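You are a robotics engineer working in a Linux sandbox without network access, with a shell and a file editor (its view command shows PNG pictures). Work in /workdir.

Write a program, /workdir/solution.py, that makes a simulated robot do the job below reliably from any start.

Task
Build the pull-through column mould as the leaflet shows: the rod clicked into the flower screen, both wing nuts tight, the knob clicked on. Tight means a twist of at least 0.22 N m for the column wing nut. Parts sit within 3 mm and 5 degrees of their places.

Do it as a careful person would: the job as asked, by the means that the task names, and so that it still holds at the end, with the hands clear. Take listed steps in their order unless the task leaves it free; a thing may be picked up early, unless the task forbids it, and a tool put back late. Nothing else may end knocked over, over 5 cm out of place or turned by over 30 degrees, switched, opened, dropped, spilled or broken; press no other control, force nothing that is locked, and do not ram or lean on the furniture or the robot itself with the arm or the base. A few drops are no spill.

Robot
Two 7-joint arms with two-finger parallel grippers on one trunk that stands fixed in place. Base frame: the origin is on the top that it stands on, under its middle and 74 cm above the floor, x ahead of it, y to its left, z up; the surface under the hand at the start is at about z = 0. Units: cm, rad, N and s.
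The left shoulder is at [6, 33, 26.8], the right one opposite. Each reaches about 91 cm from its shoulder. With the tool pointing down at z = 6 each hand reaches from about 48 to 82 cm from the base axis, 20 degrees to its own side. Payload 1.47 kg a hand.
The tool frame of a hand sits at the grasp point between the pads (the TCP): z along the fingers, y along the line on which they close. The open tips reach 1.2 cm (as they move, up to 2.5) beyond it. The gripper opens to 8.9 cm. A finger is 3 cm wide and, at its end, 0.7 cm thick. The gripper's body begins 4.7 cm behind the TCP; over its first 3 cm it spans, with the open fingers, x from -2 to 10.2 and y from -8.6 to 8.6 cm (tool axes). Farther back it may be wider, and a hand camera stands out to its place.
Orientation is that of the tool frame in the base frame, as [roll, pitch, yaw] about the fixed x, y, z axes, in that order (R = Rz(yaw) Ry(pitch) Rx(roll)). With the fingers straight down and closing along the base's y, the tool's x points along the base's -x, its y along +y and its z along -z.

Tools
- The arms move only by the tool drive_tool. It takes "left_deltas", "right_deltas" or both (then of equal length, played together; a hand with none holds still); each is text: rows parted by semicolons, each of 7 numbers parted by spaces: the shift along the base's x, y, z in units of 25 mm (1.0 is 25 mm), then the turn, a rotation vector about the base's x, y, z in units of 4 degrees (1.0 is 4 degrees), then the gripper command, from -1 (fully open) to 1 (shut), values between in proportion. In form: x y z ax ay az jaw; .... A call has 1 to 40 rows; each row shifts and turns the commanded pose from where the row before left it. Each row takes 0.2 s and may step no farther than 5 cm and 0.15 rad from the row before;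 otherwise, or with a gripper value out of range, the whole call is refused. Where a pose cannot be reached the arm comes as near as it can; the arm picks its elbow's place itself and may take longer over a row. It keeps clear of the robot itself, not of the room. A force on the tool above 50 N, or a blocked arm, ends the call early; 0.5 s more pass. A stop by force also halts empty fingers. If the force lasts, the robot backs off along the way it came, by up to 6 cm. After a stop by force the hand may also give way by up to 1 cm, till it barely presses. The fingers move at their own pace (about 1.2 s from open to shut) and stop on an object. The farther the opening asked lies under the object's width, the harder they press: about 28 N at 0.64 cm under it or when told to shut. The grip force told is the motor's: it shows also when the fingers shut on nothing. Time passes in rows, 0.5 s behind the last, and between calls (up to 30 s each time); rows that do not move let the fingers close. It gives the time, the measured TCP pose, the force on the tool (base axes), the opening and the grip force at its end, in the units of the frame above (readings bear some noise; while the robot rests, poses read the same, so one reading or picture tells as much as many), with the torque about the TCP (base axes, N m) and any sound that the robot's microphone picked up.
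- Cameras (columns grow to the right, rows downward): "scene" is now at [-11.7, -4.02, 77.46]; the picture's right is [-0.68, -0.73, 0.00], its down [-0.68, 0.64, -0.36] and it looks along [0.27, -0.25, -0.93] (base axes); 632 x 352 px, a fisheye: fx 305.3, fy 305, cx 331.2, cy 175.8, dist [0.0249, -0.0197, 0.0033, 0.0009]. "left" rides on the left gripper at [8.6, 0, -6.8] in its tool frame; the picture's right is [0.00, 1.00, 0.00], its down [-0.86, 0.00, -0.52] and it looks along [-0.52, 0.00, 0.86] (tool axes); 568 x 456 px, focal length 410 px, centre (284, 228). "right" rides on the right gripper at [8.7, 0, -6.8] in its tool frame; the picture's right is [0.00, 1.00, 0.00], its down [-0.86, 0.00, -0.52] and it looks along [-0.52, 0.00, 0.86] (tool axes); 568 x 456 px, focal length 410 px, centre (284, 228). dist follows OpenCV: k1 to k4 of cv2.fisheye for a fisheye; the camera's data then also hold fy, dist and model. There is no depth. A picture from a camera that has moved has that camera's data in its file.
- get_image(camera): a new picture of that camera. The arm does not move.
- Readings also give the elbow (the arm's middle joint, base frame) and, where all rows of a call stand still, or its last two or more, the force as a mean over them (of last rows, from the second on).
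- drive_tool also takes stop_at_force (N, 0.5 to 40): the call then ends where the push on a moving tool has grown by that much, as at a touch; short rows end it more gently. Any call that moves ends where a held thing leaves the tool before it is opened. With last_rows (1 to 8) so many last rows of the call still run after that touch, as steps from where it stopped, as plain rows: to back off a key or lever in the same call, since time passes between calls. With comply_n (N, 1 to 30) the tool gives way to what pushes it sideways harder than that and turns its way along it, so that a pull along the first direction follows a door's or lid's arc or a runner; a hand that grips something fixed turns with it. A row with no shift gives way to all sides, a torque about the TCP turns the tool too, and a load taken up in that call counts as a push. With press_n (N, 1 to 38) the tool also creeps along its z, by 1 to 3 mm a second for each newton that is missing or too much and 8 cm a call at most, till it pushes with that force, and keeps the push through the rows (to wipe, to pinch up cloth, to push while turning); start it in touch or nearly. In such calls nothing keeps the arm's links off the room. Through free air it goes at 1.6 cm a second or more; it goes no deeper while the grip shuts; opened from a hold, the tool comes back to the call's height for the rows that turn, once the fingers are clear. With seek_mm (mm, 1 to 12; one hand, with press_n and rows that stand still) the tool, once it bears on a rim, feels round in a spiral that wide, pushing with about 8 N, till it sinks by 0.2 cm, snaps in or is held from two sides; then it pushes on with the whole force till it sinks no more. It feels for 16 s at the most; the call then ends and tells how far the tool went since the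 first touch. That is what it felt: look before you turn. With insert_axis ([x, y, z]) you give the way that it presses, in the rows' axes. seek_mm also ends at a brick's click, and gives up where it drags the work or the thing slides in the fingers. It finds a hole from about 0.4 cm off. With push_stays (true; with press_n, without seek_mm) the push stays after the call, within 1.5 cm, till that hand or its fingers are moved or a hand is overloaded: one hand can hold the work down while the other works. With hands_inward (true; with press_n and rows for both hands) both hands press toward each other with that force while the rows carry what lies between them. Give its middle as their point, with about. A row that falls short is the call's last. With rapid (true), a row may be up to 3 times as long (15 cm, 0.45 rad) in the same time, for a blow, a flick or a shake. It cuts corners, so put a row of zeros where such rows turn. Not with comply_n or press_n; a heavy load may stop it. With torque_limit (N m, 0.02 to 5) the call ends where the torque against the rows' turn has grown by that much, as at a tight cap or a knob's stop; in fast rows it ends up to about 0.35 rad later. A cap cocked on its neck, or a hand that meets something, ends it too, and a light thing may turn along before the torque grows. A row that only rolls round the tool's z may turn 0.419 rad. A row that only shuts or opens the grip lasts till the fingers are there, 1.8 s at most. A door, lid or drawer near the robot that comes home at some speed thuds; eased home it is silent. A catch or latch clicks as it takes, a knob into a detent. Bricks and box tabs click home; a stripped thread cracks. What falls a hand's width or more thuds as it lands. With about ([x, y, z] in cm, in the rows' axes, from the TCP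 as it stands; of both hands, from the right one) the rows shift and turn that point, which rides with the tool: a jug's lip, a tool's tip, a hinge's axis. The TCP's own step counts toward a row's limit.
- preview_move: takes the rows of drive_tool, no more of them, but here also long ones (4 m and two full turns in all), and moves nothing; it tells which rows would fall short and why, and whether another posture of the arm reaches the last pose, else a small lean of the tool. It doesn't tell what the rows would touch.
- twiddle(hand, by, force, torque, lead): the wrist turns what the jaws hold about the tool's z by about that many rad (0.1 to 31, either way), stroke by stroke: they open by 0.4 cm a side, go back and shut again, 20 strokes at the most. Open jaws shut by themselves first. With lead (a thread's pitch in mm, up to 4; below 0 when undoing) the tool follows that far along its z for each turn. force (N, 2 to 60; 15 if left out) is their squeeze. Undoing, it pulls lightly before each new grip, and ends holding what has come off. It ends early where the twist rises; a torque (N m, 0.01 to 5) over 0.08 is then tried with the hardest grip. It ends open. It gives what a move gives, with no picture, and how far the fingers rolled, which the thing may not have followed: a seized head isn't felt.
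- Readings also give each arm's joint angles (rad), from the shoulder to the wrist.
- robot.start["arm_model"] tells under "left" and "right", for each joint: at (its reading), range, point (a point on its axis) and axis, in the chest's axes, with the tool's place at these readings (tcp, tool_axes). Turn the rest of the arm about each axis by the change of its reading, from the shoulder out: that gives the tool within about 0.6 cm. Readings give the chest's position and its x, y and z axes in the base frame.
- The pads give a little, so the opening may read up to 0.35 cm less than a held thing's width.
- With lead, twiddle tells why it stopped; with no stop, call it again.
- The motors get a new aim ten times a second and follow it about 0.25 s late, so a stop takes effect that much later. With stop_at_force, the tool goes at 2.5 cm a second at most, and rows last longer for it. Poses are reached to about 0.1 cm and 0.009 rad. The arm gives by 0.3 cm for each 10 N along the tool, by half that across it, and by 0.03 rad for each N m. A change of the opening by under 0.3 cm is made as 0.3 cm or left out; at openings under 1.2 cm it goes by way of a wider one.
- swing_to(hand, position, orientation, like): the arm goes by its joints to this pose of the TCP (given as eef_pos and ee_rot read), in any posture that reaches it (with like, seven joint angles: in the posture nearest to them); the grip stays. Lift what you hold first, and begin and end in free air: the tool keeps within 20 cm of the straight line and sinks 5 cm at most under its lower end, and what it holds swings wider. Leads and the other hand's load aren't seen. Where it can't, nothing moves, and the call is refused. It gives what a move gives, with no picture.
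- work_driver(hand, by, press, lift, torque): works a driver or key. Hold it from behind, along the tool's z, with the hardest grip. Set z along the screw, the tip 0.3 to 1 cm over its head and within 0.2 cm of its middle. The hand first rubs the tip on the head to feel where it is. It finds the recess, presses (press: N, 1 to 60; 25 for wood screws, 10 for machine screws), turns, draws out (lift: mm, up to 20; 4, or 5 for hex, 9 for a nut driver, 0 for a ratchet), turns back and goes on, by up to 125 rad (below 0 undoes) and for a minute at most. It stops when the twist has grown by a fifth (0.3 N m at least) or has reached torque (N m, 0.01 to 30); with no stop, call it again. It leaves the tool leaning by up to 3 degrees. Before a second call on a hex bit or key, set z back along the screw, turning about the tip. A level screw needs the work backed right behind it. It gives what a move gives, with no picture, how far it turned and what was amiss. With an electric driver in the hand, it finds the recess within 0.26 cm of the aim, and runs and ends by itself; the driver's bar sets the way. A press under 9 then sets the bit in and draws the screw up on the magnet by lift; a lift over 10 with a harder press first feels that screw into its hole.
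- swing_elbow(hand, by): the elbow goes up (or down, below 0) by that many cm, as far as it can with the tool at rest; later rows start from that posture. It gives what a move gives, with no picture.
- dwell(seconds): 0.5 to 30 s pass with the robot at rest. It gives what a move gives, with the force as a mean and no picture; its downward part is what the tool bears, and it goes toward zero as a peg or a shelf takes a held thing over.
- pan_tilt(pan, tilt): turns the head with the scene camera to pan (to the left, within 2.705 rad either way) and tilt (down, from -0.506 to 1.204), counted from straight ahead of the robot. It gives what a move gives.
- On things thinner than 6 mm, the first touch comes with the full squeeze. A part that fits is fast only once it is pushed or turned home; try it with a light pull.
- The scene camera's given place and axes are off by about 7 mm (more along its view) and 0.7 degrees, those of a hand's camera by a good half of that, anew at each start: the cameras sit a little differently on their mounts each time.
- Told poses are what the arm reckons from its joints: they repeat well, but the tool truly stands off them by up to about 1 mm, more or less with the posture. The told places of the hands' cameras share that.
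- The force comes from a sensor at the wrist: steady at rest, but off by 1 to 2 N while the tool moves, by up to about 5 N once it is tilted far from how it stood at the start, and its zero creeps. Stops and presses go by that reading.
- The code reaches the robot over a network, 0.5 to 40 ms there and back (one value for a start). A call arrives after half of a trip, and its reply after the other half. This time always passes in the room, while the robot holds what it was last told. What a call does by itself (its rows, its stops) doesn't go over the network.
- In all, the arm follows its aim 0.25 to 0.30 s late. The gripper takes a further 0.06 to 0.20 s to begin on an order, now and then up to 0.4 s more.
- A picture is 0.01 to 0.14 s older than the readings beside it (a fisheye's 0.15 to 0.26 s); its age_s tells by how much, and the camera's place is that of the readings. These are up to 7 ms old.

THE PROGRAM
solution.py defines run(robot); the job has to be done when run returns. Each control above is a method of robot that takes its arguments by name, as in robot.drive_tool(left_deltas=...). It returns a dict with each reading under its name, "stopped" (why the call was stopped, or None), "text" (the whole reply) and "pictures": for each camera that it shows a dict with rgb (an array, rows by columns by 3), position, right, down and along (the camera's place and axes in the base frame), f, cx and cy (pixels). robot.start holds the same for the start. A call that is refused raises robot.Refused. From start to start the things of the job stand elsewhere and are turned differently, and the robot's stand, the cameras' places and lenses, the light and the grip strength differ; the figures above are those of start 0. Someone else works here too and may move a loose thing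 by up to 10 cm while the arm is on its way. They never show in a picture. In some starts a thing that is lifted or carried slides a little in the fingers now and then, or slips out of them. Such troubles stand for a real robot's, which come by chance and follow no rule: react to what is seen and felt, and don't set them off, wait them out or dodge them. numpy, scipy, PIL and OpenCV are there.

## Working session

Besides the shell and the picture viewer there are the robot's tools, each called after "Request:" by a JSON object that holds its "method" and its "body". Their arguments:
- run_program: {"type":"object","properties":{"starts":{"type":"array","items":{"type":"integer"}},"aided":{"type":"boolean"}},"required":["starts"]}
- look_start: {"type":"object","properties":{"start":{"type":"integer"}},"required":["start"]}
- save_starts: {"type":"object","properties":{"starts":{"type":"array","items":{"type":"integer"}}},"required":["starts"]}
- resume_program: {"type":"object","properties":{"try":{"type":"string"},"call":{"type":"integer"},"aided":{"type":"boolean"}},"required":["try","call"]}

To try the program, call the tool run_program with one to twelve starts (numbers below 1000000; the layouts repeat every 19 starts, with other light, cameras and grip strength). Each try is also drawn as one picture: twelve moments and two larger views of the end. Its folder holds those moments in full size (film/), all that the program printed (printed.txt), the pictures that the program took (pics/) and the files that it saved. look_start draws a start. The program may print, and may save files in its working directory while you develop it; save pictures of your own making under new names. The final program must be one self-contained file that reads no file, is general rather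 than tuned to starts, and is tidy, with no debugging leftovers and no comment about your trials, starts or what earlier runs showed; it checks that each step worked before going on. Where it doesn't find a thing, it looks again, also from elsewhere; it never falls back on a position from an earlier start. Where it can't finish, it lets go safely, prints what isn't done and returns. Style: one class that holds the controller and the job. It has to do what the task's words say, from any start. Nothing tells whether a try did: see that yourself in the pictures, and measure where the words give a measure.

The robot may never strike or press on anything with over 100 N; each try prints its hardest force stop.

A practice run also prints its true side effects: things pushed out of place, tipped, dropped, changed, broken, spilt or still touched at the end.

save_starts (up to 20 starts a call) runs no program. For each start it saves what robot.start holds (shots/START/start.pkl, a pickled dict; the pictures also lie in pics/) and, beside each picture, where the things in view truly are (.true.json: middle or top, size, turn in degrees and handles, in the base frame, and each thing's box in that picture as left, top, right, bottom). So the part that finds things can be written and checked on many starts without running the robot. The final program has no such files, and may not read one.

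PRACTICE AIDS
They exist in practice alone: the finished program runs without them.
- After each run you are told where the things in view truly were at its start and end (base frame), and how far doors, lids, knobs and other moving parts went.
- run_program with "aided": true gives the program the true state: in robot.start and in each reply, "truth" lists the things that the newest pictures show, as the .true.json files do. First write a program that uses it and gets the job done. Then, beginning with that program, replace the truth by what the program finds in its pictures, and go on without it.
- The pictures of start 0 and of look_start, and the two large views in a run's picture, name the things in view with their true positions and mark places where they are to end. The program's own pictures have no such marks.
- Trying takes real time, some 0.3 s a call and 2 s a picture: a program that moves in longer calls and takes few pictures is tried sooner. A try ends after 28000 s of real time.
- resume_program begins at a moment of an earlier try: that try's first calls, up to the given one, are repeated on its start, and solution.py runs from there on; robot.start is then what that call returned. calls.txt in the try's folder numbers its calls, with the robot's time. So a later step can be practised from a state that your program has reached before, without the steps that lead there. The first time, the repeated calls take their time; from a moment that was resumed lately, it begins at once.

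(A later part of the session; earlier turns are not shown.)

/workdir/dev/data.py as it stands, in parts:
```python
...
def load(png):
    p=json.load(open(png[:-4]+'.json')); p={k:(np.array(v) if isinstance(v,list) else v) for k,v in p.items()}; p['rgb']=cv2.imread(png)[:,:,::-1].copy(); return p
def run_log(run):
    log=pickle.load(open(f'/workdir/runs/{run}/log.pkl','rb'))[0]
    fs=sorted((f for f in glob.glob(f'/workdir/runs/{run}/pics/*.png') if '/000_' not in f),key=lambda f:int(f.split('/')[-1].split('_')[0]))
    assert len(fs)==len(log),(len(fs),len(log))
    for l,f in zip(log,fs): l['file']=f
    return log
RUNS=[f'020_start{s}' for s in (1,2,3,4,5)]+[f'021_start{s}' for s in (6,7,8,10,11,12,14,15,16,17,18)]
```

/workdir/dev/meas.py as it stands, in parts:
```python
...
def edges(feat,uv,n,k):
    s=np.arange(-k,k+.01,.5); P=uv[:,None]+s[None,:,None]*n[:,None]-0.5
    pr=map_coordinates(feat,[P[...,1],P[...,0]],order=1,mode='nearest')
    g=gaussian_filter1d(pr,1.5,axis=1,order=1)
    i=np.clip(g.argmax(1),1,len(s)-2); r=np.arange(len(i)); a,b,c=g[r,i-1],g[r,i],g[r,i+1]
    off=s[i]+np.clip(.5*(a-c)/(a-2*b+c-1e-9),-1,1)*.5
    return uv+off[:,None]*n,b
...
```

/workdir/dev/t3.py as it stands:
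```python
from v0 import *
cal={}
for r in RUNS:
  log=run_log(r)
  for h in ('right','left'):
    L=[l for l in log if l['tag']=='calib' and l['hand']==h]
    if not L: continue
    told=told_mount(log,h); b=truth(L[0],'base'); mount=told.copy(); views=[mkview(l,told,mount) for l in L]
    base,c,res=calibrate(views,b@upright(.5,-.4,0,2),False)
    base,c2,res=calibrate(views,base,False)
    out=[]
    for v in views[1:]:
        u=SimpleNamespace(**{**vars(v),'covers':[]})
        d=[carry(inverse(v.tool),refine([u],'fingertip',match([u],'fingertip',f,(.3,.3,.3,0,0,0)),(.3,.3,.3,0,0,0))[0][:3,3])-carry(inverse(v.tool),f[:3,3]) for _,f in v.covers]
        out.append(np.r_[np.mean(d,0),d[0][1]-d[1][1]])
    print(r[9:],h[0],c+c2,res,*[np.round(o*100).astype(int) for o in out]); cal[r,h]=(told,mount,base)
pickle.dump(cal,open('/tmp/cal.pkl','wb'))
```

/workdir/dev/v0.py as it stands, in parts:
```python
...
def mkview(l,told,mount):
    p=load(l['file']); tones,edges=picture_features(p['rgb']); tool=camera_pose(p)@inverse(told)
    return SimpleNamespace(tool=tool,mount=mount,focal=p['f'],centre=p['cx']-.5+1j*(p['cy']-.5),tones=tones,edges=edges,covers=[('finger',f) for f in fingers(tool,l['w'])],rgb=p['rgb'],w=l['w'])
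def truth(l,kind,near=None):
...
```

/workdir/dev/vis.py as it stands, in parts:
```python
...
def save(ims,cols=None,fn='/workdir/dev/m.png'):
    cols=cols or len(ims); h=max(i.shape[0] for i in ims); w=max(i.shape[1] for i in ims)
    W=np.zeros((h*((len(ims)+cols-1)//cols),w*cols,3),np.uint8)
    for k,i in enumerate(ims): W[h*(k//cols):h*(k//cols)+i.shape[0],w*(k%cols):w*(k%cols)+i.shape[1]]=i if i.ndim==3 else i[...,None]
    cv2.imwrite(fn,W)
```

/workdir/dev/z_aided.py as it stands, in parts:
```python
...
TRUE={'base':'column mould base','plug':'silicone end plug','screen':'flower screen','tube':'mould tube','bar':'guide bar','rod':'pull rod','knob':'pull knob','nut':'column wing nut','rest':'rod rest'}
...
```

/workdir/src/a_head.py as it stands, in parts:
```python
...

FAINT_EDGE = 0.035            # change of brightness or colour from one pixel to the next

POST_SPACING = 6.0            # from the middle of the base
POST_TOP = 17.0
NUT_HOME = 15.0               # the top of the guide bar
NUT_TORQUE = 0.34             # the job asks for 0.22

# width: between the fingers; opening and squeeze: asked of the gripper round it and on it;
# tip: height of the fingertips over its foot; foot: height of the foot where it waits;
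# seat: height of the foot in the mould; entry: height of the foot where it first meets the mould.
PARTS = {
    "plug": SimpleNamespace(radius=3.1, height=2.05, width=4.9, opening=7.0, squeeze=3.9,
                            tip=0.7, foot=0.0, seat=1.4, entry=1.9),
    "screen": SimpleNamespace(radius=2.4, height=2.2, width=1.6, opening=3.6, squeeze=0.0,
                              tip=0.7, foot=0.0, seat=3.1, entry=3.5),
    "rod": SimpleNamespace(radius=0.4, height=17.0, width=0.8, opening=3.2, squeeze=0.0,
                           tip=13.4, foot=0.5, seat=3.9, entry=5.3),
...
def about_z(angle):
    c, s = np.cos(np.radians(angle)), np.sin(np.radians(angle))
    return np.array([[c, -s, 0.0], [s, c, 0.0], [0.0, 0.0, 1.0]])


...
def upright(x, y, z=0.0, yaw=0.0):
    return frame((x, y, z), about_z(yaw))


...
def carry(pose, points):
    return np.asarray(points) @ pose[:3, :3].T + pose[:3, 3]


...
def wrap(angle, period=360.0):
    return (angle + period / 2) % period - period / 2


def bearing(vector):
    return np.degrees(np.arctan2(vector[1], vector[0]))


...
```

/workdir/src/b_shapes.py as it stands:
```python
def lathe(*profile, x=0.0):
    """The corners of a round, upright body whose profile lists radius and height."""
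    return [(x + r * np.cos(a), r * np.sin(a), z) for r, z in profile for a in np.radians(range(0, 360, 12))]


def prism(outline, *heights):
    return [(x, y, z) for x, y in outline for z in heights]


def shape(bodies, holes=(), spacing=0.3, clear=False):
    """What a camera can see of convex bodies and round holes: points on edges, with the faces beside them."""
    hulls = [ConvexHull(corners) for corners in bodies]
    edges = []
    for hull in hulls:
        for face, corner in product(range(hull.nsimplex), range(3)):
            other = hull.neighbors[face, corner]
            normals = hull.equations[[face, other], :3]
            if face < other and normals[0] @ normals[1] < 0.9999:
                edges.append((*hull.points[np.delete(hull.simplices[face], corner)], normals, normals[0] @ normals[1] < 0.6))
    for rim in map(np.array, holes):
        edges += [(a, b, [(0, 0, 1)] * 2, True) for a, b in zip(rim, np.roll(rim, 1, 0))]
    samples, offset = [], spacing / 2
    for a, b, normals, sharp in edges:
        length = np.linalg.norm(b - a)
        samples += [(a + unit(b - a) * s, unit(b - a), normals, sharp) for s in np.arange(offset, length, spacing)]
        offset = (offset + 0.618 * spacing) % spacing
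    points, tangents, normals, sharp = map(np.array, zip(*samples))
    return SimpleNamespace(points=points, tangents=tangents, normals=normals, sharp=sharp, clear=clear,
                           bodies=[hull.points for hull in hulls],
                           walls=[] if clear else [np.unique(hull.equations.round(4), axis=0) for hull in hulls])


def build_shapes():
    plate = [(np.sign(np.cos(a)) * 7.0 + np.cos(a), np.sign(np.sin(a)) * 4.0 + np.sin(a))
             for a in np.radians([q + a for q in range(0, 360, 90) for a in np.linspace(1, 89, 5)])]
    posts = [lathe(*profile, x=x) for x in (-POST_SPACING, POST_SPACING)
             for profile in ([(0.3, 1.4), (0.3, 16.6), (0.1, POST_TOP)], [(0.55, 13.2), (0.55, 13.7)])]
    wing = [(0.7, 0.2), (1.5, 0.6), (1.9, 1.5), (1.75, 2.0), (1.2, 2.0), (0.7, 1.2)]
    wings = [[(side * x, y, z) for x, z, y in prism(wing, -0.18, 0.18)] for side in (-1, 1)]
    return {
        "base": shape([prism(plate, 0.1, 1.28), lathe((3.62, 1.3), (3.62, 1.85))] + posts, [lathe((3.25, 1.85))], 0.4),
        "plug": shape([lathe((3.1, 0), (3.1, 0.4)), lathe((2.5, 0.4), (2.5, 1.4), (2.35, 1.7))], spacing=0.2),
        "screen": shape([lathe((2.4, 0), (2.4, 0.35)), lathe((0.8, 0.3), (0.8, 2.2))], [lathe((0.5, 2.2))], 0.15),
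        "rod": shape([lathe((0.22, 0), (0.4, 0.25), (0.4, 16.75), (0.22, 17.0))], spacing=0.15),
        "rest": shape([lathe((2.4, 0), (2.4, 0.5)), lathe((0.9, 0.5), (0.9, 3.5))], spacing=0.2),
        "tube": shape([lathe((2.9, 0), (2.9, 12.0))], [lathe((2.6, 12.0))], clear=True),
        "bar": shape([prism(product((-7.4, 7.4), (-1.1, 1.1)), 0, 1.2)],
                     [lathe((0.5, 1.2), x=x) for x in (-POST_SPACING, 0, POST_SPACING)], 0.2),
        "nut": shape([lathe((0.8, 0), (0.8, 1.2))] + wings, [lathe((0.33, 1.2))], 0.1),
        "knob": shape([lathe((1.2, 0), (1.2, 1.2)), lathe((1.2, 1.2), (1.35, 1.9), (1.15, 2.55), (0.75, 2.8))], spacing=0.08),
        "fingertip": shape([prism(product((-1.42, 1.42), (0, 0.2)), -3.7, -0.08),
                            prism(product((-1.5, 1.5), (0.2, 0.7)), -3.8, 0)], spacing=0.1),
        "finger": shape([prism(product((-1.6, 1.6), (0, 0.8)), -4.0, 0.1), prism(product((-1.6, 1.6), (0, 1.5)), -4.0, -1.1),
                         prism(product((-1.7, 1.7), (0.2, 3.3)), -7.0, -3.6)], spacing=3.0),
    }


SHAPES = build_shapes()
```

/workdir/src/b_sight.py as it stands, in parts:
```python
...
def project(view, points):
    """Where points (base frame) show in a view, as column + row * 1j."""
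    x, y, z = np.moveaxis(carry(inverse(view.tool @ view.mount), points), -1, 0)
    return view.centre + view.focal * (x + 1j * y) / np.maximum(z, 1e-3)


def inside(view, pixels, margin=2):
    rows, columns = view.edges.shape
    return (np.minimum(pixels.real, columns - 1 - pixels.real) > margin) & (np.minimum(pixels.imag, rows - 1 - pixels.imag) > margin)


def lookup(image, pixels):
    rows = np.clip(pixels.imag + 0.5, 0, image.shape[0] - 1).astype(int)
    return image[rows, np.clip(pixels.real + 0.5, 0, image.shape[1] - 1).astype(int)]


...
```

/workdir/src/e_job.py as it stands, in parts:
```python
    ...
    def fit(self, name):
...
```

```bash
cd /workdir && python3 - <<'E'
s=open('src/b_shapes.py').read()
a=s.index('    posts = ['); b=s.index('        "finger": shape')
s=s[:a]+'''    posts = [lathe(*profile, x=x) for x in (-POST_SPACING, POST_SPACING)
             for profile in ([(0.29, 1.4), (0.29, 16.6), (0.1, POST_TOP)], [(0.55, 13.3), (0.55, 13.7)])]
    wing = [(0.7, 0.2), (1.62, 0.68), (1.86, 1.5), (1.7, 2.0), (1.2, 2.0), (0.7, 1.2)]
    wings = [[(side * x, y, z) for x, z, y in prism(wing, -0.21, 0.21)] for side in (-1, 1)]
    return {
        "base": shape([prism(plate, 0.3, 1.22), lathe((3.62, 1.2), (3.62, 1.85))] + posts, [lathe((3.33, 1.85))], 0.3),
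        "plug": shape([lathe((3.1, 0), (3.1, 0.33)), lathe((2.47, 0.3), (2.47, 1.08), (2.28, 1.68))], [], 0.15),
        "screen": shape([lathe((2.4, 0), (2.4, 0.37)), lathe((0.8, 0.35), (0.8, 2.2))], [lathe((0.56, 2.2))], 0.12),
        "rod": shape([lathe((0.22, 0), (0.4, 0.3), (0.4, 16.68), (0.22, 17.0))], [], 0.1),
        "rest": shape([lathe((2.4, 0), (2.4, 0.38)), lathe((1.1, 0.35), (1.1, 3.5))], [], 0.2),
        "tube": shape([lathe((2.9, 0), (2.9, 12.0))], [lathe((2.48, 12.0)), lathe((2.5, 0))], 0.3, clear=True),
        "bar": shape([prism(product((-7.4, 7.4), (-1.1, 1.1)), 0, 1.2)],
                     [lathe((0.5 if x else 0.62, 1.2), x=x) for x in (-POST_SPACING, 0, POST_SPACING)], 0.2),
        "nut": shape([lathe((0.8, 0), (0.8, 1.2))] + wings, [lathe((0.33, 1.2))], 0.1),
        "knob": shape([lathe((1.22, 0), (1.22, 1.4)), lathe((1.22, 1.38), (1.34, 1.94), (1.17, 2.5), (0.83, 2.8))], [], 0.08),
'''+s[b:].replace('spacing=3.0)','[], 3.0)')
s=s.replace("def shape(bodies, holes=(), spacing=0.3, clear=False):","def shape(bodies, holes, spacing, clear=False):")
open('src/b_shapes.py','w').write(s)
s=open('src/a_head.py').read()
s=s.replace('''FAINT_EDGE = 0.035            # change of brightness or colour from one pixel to the next
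''','''FAINT_EDGE = 0.035            # change of brightness or colour from one pixel to the next
CELL = 0.25                   # of the maps of the table
TABLE = np.stack(np.meshgrid(np.arange(-6, 74, CELL), np.arange(-68, 42, CELL), [0.0], indexing="ij"), -1)[:, :, 0]

# The height at which a thing is mapped, and its least and greatest brightness, warmth and magenta against wood.
LOOKS = {
    "base": (1.2, (-9, -9, -0.1), (-0.25, -0.2, 0.2)),
    "plug": (1.0, (-9, -0.2, 0.4), (9, 0.48, 9)),
    "screen": (0.4, (-9, -9, -9), (9, 0.0, -0.17)),
    "knob": (1.5, (-9, 0.42, 0.25), (9, 9, 9)),
    "bar": (1.0, (-0.5, -9, -0.05), (9, -0.19, 0.15)),
    "rest": (0.4, (-9, -9, -0.1), (-0.5, -0.15, 0.2)),
    "tube": (6.0, (-0.7, -0.45, -0.05), (0.3, -0.1, 0.06)),
    "nut": (1.2, (-1.2, -9, -0.05), (9, -0.13, 0.15)),
}
''')
open('src/a_head.py','w').write(s)
s=open('src/b_sight.py').read()
s+='''def silhouette(view, things):
    """The pixels that things (pairs of kind and pose) take up in a view."""
    mask = np.zeros(view.edges.shape, np.uint8)
    for kind, pose in things:
        for body in SHAPES[kind].bodies:
            pixels = project(view, carry(pose, body))
            cv2.fillConvexPoly(mask, cv2.convexHull(np.c_[pixels.real, pixels.imag].clip(-2e4, 2e4).round().astype(np.int32)), 1)
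    return mask > 0


def coloured(view, kind):
    """The pixels that have the colour of a kind of thing."""
    tones = view.tones - view.wood
    return ((tones > LOOKS[kind][1]) & (tones < LOOKS[kind][2])).all(-1)


def table_map(views, masks, height):
    """For each cell of the table, the share of the views that see it in which its pixel is in the mask."""
    votes, seen = 0.0, 1e-6
    for view, mask in zip(views, masks):
        pixels = project(view, TABLE + (0, 0, height))
        shown = inside(view, pixels) & ~lookup(view.blind, pixels)
        votes, seen = votes + (shown & lookup(mask, pixels)), seen + shown
    return np.float32(votes / seen)


def candidates(views, kind, taken, count):
    """Poses at which a patch on the table has the colour and the size of a kind of thing, best first."""
    share = table_map(views, [coloured(view, kind) for view in views], LOOKS[kind][0])
    yaws = range(0, 180, 10) if kind in ("base", "bar", "nut") else (0,)
    fits = []
    for yaw in yaws:
        patch = np.zeros((95, 95), np.uint8)
        for body in SHAPES[kind].bodies:
            corners = (body @ about_z(yaw).T)[:, 1::-1] / CELL + 47
            cv2.fillConvexPoly(patch, cv2.convexHull(corners.round().astype(np.int32)), 1)
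        rim = cv2.dilate(patch, np.ones((11, 11))) - cv2.dilate(patch, np.ones((3, 3)))
        fits.append(cv2.filter2D(share, -1, patch / patch.sum() - rim / rim.sum()))
    best, poses = np.max(fits, 0) * ~taken, []
    while len(poses) < count and best.max() > 0.15:
        cell = np.unravel_index(best.argmax(), best.shape)
        poses.append(upright(*TABLE[cell], yaws[np.argmax([fit[cell] for fit in fits])]))
        best *= np.linalg.norm(TABLE - TABLE[cell], axis=-1) > 3.0
    return poses


'''
open('src/b_sight.py','w').write(s)
E
dev/build.sh dev/z_aided.py; cd dev; sed -i "s/,rgb=p\['rgb'\],w=l\['w'\])/,rgb=p['rgb'],w=l['w']); v.blind=cv2.dilate(np.uint8(silhouette(v,v.covers)),np.ones((9,9)))>0; return v/; s/    return SimpleNamespace(tool=tool/    v=SimpleNamespace(tool=tool/" v0.py; cat >> v0.py <<'E'
def wood_of(views):
    P=TABLE[70:200:4,90:390:4].reshape(-1,3); T=[]
    for v in views:
        px=project(v,P); T.append(lookup(v.tones,px)[inside(v,px)&~lookup(v.blind,px)])
    return np.median(np.vstack(T),0)
E
python3 - <<'E'
s=open('t3.py').read(); a=s.index('    out=[]'); b=s.index('    print(r')
s=s[:a]+s[b:].replace(",*[np.round(o*100).astype(int) for o in out]",",wood_of(views),end=' | '").replace("(told,mount,base)","(told,mount,base,wood_of(views))").replace("c+c2,res,","res.max().round(2),")
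open('t3.py','w').write(s)
E
python3 t3.py
cat > t5.py <<'E'
from v0 import *
import time
cal=pickle.load(open('/tmp/cal.pkl','rb')); ims=[]
for r in RUNS:
    log=run_log(r); told,mount,_,_=cal[r,'right']; views=[mkview(l,told,mount) for l in log[1:7]]; w=wood_of(views)
    for v in views: v.wood=w
    T={(o['name'],tuple(o['centre'])):o for l in log[:7] for o in l['truth']}; out=r[9:]; t=time.time()
    for k in LOOKS:
        C=candidates(views,k,np.zeros(TABLE.shape[:2],bool),12)
        for o in T.values():
            if o['name']==TRUE[k]:
                d=[np.linalg.norm(c[:2,3]-o['centre'][:2]) for c in C]; i=np.argmin(d); out+=f" {k[:3]}{i}/{len(C)}:{d[i]:.1f}"+(f",{wrap(bearing(C[i][:3,0])-o['yaw'],180):.0f}" if k in('bar','base','nut') else '')
    print(out,round(time.time()-t,1))
    if r[9:] in('3','10','16','6'):
        odd=lambda v:(np.abs(v.tones-w)>(.7,.15,.1)).any(-1)
        ims.append(np.uint8(255*np.dstack([table_map(views,[coloured(v,'tube') for v in views],6),table_map(views,[odd(v) for v in views],1),table_map(views,[odd(v)|True for v in views],1)*.4]))[::-1,::-1].repeat(2,0).repeat(2,1))
save(ims,2)
E
python3 t5.py
```

```text
1 r 0.53 [ 4.79  0.47 -0.07] | 1 l 0.56 [ 4.69  0.55 -0.06] | 2 r 0.52 [ 4.89  0.44 -0.07] | 3 r 0.54 [ 4.88  0.37 -0.07] | 3 l 0.55 [ 4.94  0.36 -0.07] | 4 r 0.47 [ 4.83  0.4  -0.09] | 4 l 0.48 [ 4.61  0.44 -0.08] | 5 r 0.52 [ 4.88  0.44 -0.05] | 6 r 0.66 [ 4.82  0.37 -0.05] | 7 r 0.58 [ 4.85  0.4  -0.05] | 8 r 0.59 [ 4.79  0.37 -0.07] | 10 r 0.56 [ 4.82  0.34 -0.05] | 11 r 0.52 [ 4.89  0.36 -0.06] | 12 r 0.51 [ 4.74  0.48 -0.07] | 12 l 0.55 [ 4.76  0.47 -0.08] | 14 r 0.54 [ 4.76  0.33 -0.05] | 15 r 0.48 [ 4.79  0.5  -0.09] | 16 r 0.52 [ 4.82  0.45 -0.08] | 17 r 0.54 [ 4.83  0.47 -0.05] | 18 r 0.53 [ 4.75  0.39 -0.07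] | 1 bas0/12:0.2,4 plu0/2:0.5 scr0/1:0.2 kno0/6:0.2 bar0/12:0.2,2 res0/12:0.1 tub9/12:0.2 nut1/12:0.1,0 nut0/12:0.1,-3 1.0
2 bas0/12:0.3,4 plu0/2:0.3 scr0/1:0.2 kno0/4:0.2 bar0/12:0.2,-5 res0/12:0.1 tub0/12:24.2 nut1/12:0.1,2 nut0/12:0.1,3 1.0
3 bas0/12:0.2,2 plu0/3:0.3 scr0/1:0.2 kno0/3:0.3 bar0/12:0.2,-2 res0/12:0.2 tub0/12:21.8 nut1/12:0.1,-6 nut0/12:0.3,1 1.0
4 bas0/12:0.1,0 plu0/3:0.2 scr0/4:0.1 kno0/4:0.2 bar0/12:0.1,-5 res0/12:0.2 tub10/12:0.8 nut1/12:0.1,-5 nut2/12:0.2,-5 1.0
5 bas0/12:0.1,-3 plu0/1:0.3 scr0/1:0.1 kno0/5:0.1 bar0/12:0.2,-1 res0/12:0.0 tub10/12:0.6 nut0/12:0.1,0 nut1/12:0.1,7 1.0
6 bas0/12:0.3,-4 plu0/2:0.3 scr0/2:0.2 kno0/6:0.3 bar0/12:0.1,-2 res0/12:0.1 tub5/12:0.9 nut1/12:0.1,5 nut0/12:0.2,-2 1.0
7 bas0/12:0.2,2 plu0/2:0.4 scr0/1:0.1 kno0/5:0.2 bar0/12:0.2,1 res0/12:0.2 tub5/12:0.7 nut1/12:0.3,1 nut0/12:0.2,2 1.0
8 bas0/12:0.1,-2 plu0/2:0.2 scr0/2:0.3 kno0/5:0.1 bar0/12:0.1,2 res0/12:0.2 tub2/12:1.0 nut1/12:0.1,6 nut0/12:0.2,4 1.0
10 bas0/12:0.3,1 plu0/5:0.2 scr0/1:0.2 kno0/6:0.1 bar1/12:0.2,1 res0/12:0.1 tub11/12:27.5 nut2/12:0.0,-1 nut0/12:0.1,3 1.0
11 bas0/12:0.3,3 plu0/2:0.1 scr0/1:0.1 kno0/5:0.0 bar0/12:0.1,2 res0/12:0.0 tub2/12:14.9 nut0/12:0.2,-1 nut1/12:0.1,4 1.0
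12 bas0/12:0.1,1 plu0/4:0.4 scr0/1:0.2 kno0/6:0.1 bar0/12:0.2,-2 res0/12:0.0 tub2/12:1.3 nut1/12:0.1,-1 nut0/12:0.2,-8 1.0
14 bas0/12:0.3,3 plu0/3:0.6 scr0/2:0.2 kno0/5:0.3 bar0/12:0.2,4 res0/12:0.2 tub2/12:0.2 nut0/12:0.2,3 nut2/12:0.2,1 1.0
15 bas0/12:0.1,2 plu0/2:0.4 scr0/1:0.2 kno0/5:0.1 bar1/12:0.4,-3 res0/12:0.3 tub7/12:0.3 nut0/12:0.2,11 nut3/12:0.0,4 1.0
16 bas0/12:0.2,-2 plu0/1:0.2 scr0/1:0.1 kno0/3:0.3 bar0/12:0.2,0 res0/12:0.3 tub7/12:11.2 nut0/12:0.1,-2 nut1/12:0.1,-1 1.0
17 bas0/12:0.1,-1 plu0/2:0.2 scr0/1:0.1 kno0/5:0.1 bar1/12:0.1,3 res0/12:0.1 tub6/12:0.5 nut1/12:0.1,3 nut0/12:0.1,-1 1.0
18 bas0/12:0.3,-3 plu0/4:0.6 scr0/2:0.3 kno0/4:0.4 bar0/12:0.1,-1 res0/12:0.3 tub6/12:1.1 nut0/12:0.0,-2 nut1/12:0.1,-6 1.0
```

View /workdir/dev/m.png

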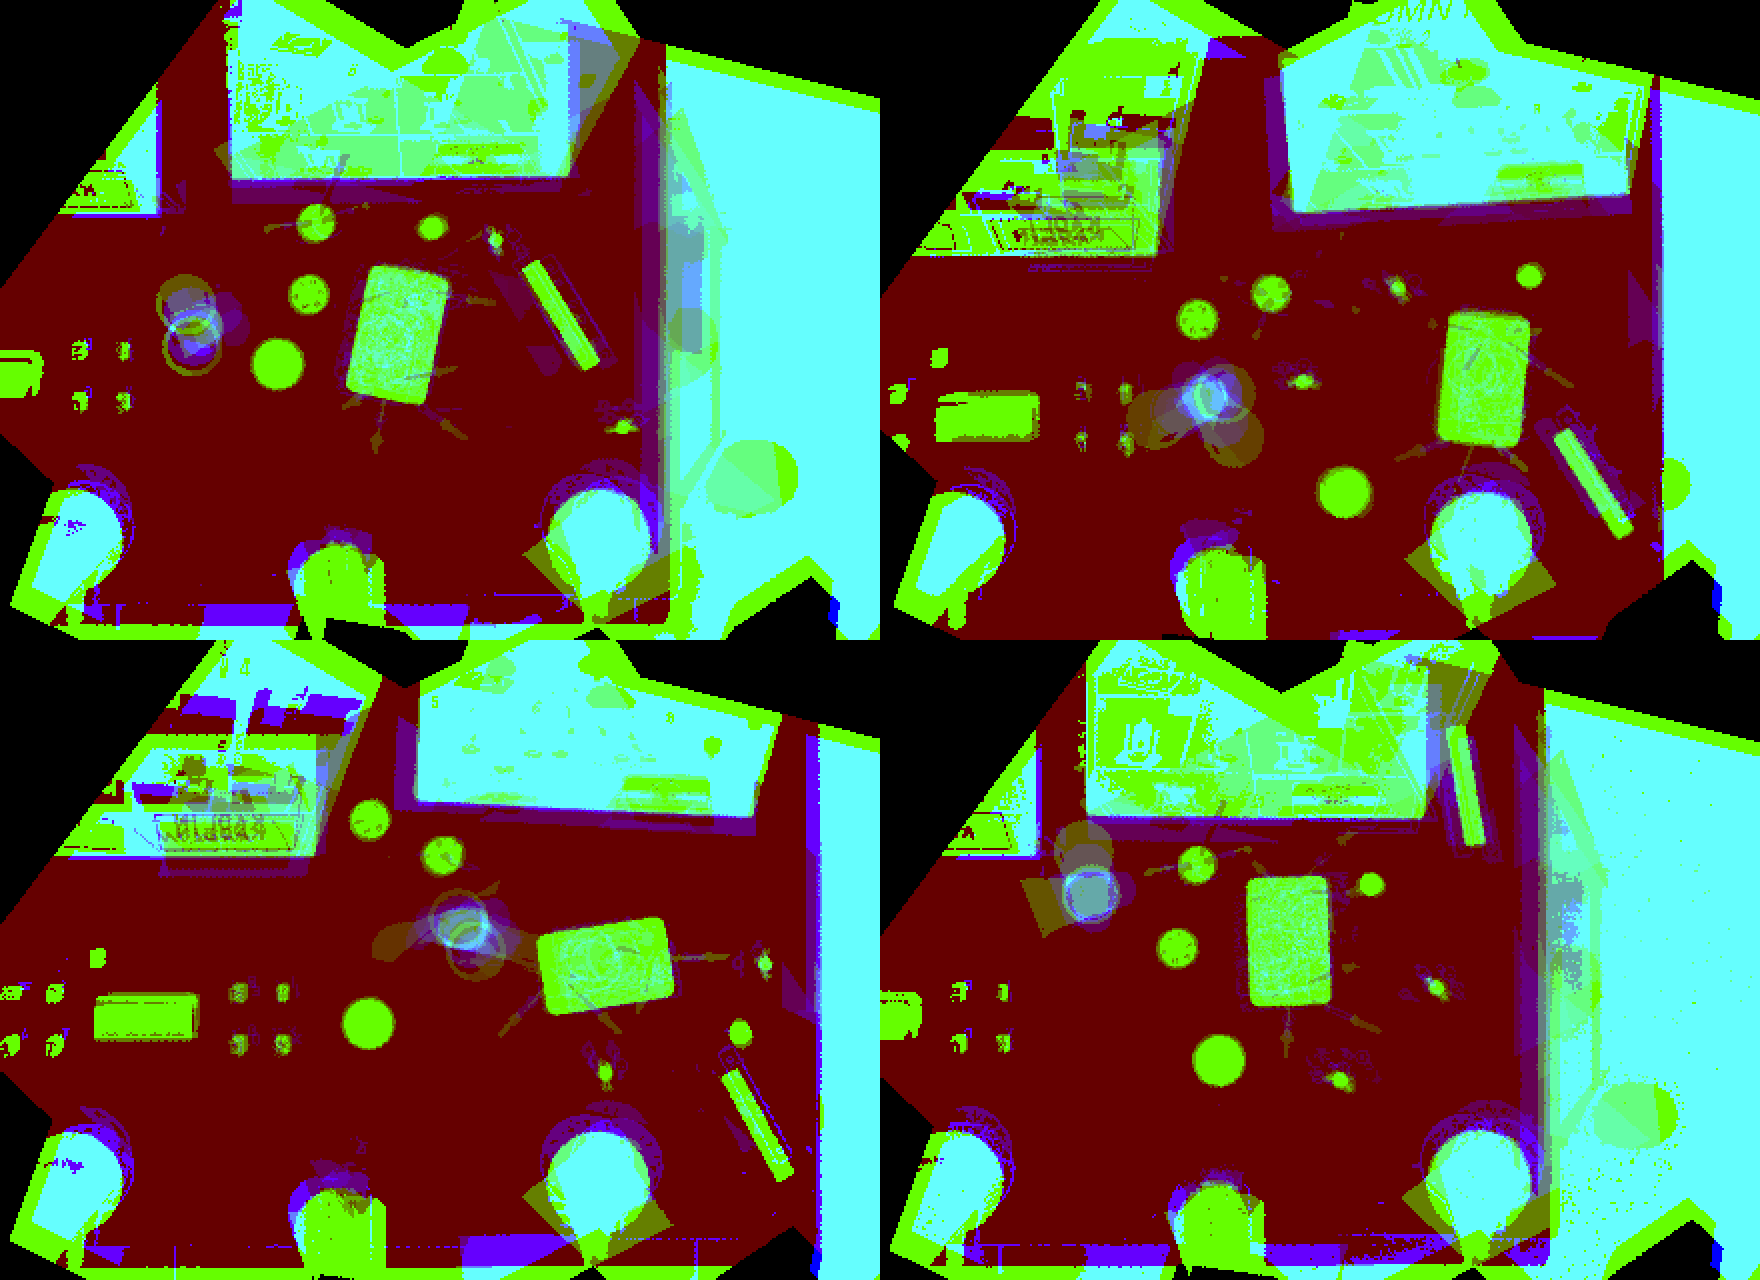

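```bash
cd /workdir && ls -la . src dev && cat src/a_head.py
```

```text
.:
total 92
drwxr-xr-x  9 agent agent  4096 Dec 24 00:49 .
drwxr-xr-x 22 root  root   4096 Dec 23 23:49 ..
drwxr-xr-x  2 agent agent  4096 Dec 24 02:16 __pycache__
drwxr-xr-x  2 agent agent  4096 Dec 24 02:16 dev
drwxr-xr-x  2 agent agent  4096 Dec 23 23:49 pics
drwxr-xr-x 38 agent agent  4096 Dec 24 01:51 runs
drwxr-xr-x 21 agent agent  4096 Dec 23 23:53 shots
-rw-r--r--  1 agent agent 52054 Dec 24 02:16 solution.py
drwxr-xr-x  2 agent agent  4096 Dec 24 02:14 src
drwxr-xr-x  3 agent agent  4096 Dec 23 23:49 start0

dev:
total 296
drwxr-xr-x 2 agent agent   4096 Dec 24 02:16 .
drwxr-xr-x 9 agent agent   4096 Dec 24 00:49 ..
-rwxr-xr-x 1 agent agent    112 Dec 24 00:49 build.sh
-rw-r--r-- 1 agent agent    948 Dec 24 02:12 data.py
-rw-r--r-- 1 agent agent   1812 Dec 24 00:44 e1.py
-rw-r--r-- 1 agent agent    278 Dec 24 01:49 fake.py
-rw-r--r-- 1 agent agent    755 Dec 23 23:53 layouts.py
-rw-r--r-- 1 agent agent   5008 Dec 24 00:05 lib0.py
-rw-r--r-- 1 agent agent 210346 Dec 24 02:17 m.png
-rw-r--r-- 1 agent agent   3699 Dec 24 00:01 meas.py
-rw-r--r-- 1 agent agent    605 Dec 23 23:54 mont.py
-rw-r--r-- 1 agent agent    655 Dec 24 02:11 steps.py
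-rw-r--r-- 1 agent agent   1638 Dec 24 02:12 t1.py
-rw-r--r-- 1 agent agent    539 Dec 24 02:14 t2.py
-rw-r--r-- 1 agent agent    534 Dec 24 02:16 t3.py
-rw-r--r-- 1 agent agent    792 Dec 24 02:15 t4.py
-rw-r--r-- 1 agent agent   1085 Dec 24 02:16 t5.py
-rw-r--r-- 1 agent agent   2898 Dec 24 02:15 tune.py
-rw-r--r-- 1 agent agent   3553 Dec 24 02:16 v0.py
-rw-r--r-- 1 agent agent   1828 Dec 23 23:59 vis.py
-rw-r--r-- 1 agent agent   5212 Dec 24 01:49 z_aided.py

src:
total 64
drwxr-xr-x 2 agent agent  4096 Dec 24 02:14 .
drwxr-xr-x 9 agent agent  4096 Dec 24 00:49 ..
-rw-r--r-- 1 agent agent  8507 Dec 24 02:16 a_head.py
-rw-r--r-- 1 agent agent  3584 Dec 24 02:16 b_shapes.py
-rw-r--r-- 1 agent agent  9120 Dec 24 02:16 b_sight.py
-rw-r--r-- 1 agent agent 10654 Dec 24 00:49 c_motion.py
-rw-r--r-- 1 agent agent 14977 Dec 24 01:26 e_job.py
"""Builds the pull-through column mould in the order of its leaflet.

Lengths are in cm, forces in N, torques in N m and angles in degrees unless a name says otherwise.
A pose is a 4 x 4 matrix in the base frame. A part's frame sits in the middle of its foot, with z up
and x along its length.
"""
from itertools import product
from types import SimpleNamespace

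import cv2
import numpy as np
from scipy import ndimage
from scipy.spatial import ConvexHull
from scipy.spatial.transform import Rotation

HANDS = ("right", "left")
PARK_BEARING = {"right": -145.0, "left": 80.0}
WRIST_SPAN = (10.6, 63.5)     # least and greatest distance from a shoulder to its wrist
MAX_ROLL = 150.0              # of the last joint, with a reserve
FULL_OPENING = 8.9
TOOL_DOWN = np.diag([-1.0, 1.0, -1.0])

FAINT_EDGE = 0.035            # change of brightness or colour from one pixel to the next
CELL = 0.25                   # of the maps of the table
TABLE = np.stack(np.meshgrid(np.arange(-6, 74, CELL), np.arange(-68, 42, CELL), [0.0], indexing="ij"), -1)[:, :, 0]

# The height at which a thing is mapped, and its least and greatest brightness, warmth and magenta against wood.
LOOKS = {
    "base": (1.2, (-9, -9, -0.1), (-0.25, -0.2, 0.2)),
    "plug": (1.0, (-9, -0.2, 0.4), (9, 0.48, 9)),
    "screen": (0.4, (-9, -9, -9), (9, 0.0, -0.17)),
    "knob": (1.5, (-9, 0.42, 0.25), (9, 9, 9)),
    "bar": (1.0, (-0.5, -9, -0.05), (9, -0.19, 0.15)),
    "rest": (0.4, (-9, -9, -0.1), (-0.5, -0.15, 0.2)),
    "tube": (6.0, (-0.7, -0.45, -0.05), (0.3, -0.1, 0.06)),
    "nut": (1.2, (-1.2, -9, -0.05), (9, -0.13, 0.15)),
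}

POST_SPACING = 6.0            # from the middle of the base
POST_TOP = 17.0
NUT_HOME = 15.0               # the top of the guide bar
NUT_TORQUE = 0.34             # the job asks for 0.22

# width: between the fingers; opening and squeeze: asked of the gripper round it and on it;
# tip: height of the fingertips over its foot; foot: height of the foot where it waits;
# seat: height of the foot in the mould; entry: height of the foot where it first meets the mould.
PARTS = {
    "plug": SimpleNamespace(radius=3.1, height=2.05, width=4.9, opening=7.0, squeeze=3.9,
                            tip=0.7, foot=0.0, seat=1.4, entry=1.9),
    "screen": SimpleNamespace(radius=2.4, height=2.2, width=1.6, opening=3.6, squeeze=0.0,
                              tip=0.7, foot=0.0, seat=3.1, entry=3.5),
    "rod": SimpleNamespace(radius=0.4, height=17.0, width=0.8, opening=3.2, squeeze=0.0,
                           tip=13.4, foot=0.5, seat=3.9, entry=5.3),
    "tube": SimpleNamespace(radius=2.9, height=12.0, width=5.8, opening=7.6, squeeze=4.8,
                            tip=8.2, foot=0.0, seat=1.8, entry=3.5),
    "bar": SimpleNamespace(radius=1.1, height=1.2, width=2.2, opening=4.0, squeeze=0.0,
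                           tip=0.25, foot=0.0, seat=13.8, entry=20.8),
    "nut": SimpleNamespace(radius=1.9, height=2.0, width=1.6, opening=3.6, squeeze=0.0,
                           tip=0.25, foot=0.0, seat=15.6, entry=17.0),
    "knob": SimpleNamespace(radius=1.35, height=2.8, width=2.7, opening=4.6, squeeze=0.0,
                            tip=0.5, foot=0.0, seat=19.5, entry=20.8),
}
TUBE_LEANS = (-35.0, -42.0)   # so that the rod passes between the palm and the camera


def rotation(vector_rad):
    return Rotation.from_rotvec(vector_rad).as_matrix()


def turn_between(a, b):
    """The rotation vector (rad, base axes) that takes the axes of pose a to those of pose b."""
    return Rotation.from_matrix(b[:3, :3] @ a[:3, :3].T).as_rotvec()


def about_z(angle):
    c, s = np.cos(np.radians(angle)), np.sin(np.radians(angle))
    return np.array([[c, -s, 0.0], [s, c, 0.0], [0.0, 0.0, 1.0]])


def about_y(angle):
    c, s = np.cos(np.radians(angle)), np.sin(np.radians(angle))
    return np.array([[c, 0.0, s], [0.0, 1.0, 0.0], [-s, 0.0, c]])


def frame(position=(0.0, 0.0, 0.0), axes=np.eye(3)):
    pose = np.eye(4)
    pose[:3, :3], pose[:3, 3] = axes, position
    return pose


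def upright(x, y, z=0.0, yaw=0.0):
    return frame((x, y, z), about_z(yaw))


def inverse(pose):
    return frame(-pose[:3, :3].T @ pose[:3, 3], pose[:3, :3].T)


def carry(pose, points):
    return np.asarray(points) @ pose[:3, :3].T + pose[:3, 3]


def shifted(pose, x=0.0, y=0.0, z=0.0):
    return frame((x, y, z)) @ pose


def spun(pose, angle):
    """The pose turned about the vertical through its own origin."""
    return frame(pose[:3, 3], about_z(angle) @ pose[:3, :3])


def unit(vectors):
    return vectors / (np.linalg.norm(vectors, axis=-1, keepdims=True) + 1e-12)


def wrap(angle, period=360.0):
    return (angle + period / 2) % period - period / 2


def bearing(vector):
    return np.degrees(np.arctan2(vector[1], vector[0]))


def apart(a, b):
    """The distance between two poses as seen from above."""
    return np.linalg.norm(a[:2, 3] - b[:2, 3])


def tool_axes(heading, lean=0.0):
    """Fingers down with the camera looking towards heading; a lean swings the tips that way too."""
    return about_z(heading) @ about_y(-lean) @ TOOL_DOWN


def tip_reach(opening):
    """How far the fingertips stand beyond the TCP: they swing on links."""
    return np.sqrt(4.2 ** 2 - (opening / 2 - 1.4) ** 2) - 1.7


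def ramp(a, b, step=3.0, turn_rad=0.13):
    """Evenly spaced poses from just after a up to b."""
    shift, turn = b[:3, 3] - a[:3, 3], turn_between(a, b)
    count = int(max(1, np.ceil(np.linalg.norm(shift) / step), np.ceil(np.linalg.norm(turn) / turn_rad)))
    return [frame(a[:3, 3] + shift * t, rotation(turn * t) @ a[:3, :3]) for t in np.arange(1, count + 1) / count]


def hand_boxes(opening):
    """The hand as boxes in the tool frame, mirrored in y: x, y and z limits and a corner radius."""
    y, tip = opening / 2, tip_reach(opening)
    return np.array([
        (-1.5, 1.5, y, y + 0.75, tip - 1.3, tip, 0.0),
        (-1.55, 1.55, y, y + 1.35, tip - 3.8, tip - 1.3, 0.0),
        (-1.55, 1.55, y, y + 2.3, tip - 5.4, tip - 3.8, 0.3),
        (-1.4, 1.4, y, y + 3.3, tip - 6.5, tip - 5.4, 0.6),
        (-0.8, 0.8, y, min(y + 5.0, 8.6), tip - 9.3, tip - 6.5, 0.2),
        (-2.9, 2.9, -5.2, 5.2, -8.0, -4.6, 1.5),
        (-3.4, 3.4, -5.0, 5.0, -12.0, -8.0, 2.2),
        (-3.75, 3.75, -4.6, 4.6, -15.0, -12.0, 3.0),
        (-3.9, 3.9, -3.9, 3.9, -28.0, -15.0, 3.8),
        (-1.1, 1.1, -5.4, 5.4, -17.7, -15.5, 0.0),
        (-5.8, -3.0, -1.7, 1.7, -12.2, -7.7, 0.0),
        (3.0, 8.0, -0.5, 0.5, -13.0, -9.0, 0.0),
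        (7.1, 10.9, -1.5, 1.5, -10.3, -6.5, 0.0)])


def clearance(pose, opening, balls):
    """The least gap between the hand at pose and the balls (rows of x, y, z and radius)."""
    boxes = hand_boxes(opening)
    points = carry(inverse(pose), balls[:, :3])
    points[:, 1] = np.abs(points[:, 1])
    near = np.hypot(points[:, 0], points[:, 1]) < 16.0 + balls[:, 3]
    if not near.any():
        return 5.0
    low, high, corner = boxes[:, 0:6:2], boxes[:, 1:6:2], boxes[:, 6]
    outside = np.maximum(low - points[near, None], points[near, None] - high)
    flat = outside[..., :2] + corner[:, None]
    across = np.linalg.norm(np.maximum(flat, 0), axis=-1) + np.minimum(flat.max(-1), 0) - corner
    along = outside[..., 2]
    gaps = np.hypot(np.maximum(across, 0), np.maximum(along, 0)) + np.minimum(np.maximum(across, along), 0)
    return min(5.0, (gaps.min(1) - balls[near, 3]).min())


def body_balls(kind):
    """Balls that fill a thing, in its own frame."""
    if kind == "base":
        balls = [(x, y, 0.7, 1.0) for x in np.linspace(-7, 7, 8) for y in np.linspace(-4, 4, 5)]
        for x in (-POST_SPACING, POST_SPACING):
            balls += [(x, 0, z, 0.3) for z in np.arange(2.7, POST_TOP)] + [(x, 0, 13.4, 0.6)]
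    elif kind == "tube":
        balls = [(*about_z(a)[:2, 0] * 2.4, z, 0.6) for a in range(0, 360, 30) for z in np.linspace(0.5, 11.5, 7)]
    elif kind == "rod":
        balls = [(0, 0, z, 0.4) for z in np.linspace(0.4, 16.6, 18)]
    elif kind == "rest":
        balls = [(0, 0, 0, 2.4), (0, 0, 2.6, 1.1)]
    elif kind == "bar":
        balls = [(x, y, 0.6, 0.65) for x in np.linspace(-6.8, 6.8, 13) for y in (-0.5, 0.5)]
    elif kind == "nut":
        balls = [(x, 0, 1.0, 1.0) for x in (-1, 0, 1)]
    else:
        part = PARTS[kind]
        size = min(part.height / 2, part.radius)
        balls = [(*about_z(a)[:2, 0] * (part.radius - size), part.height / 2, size) for a in range(0, 360, 45)]
    return np.array(balls, float)


def kind_of(name):
    return name.split()[-1]
```

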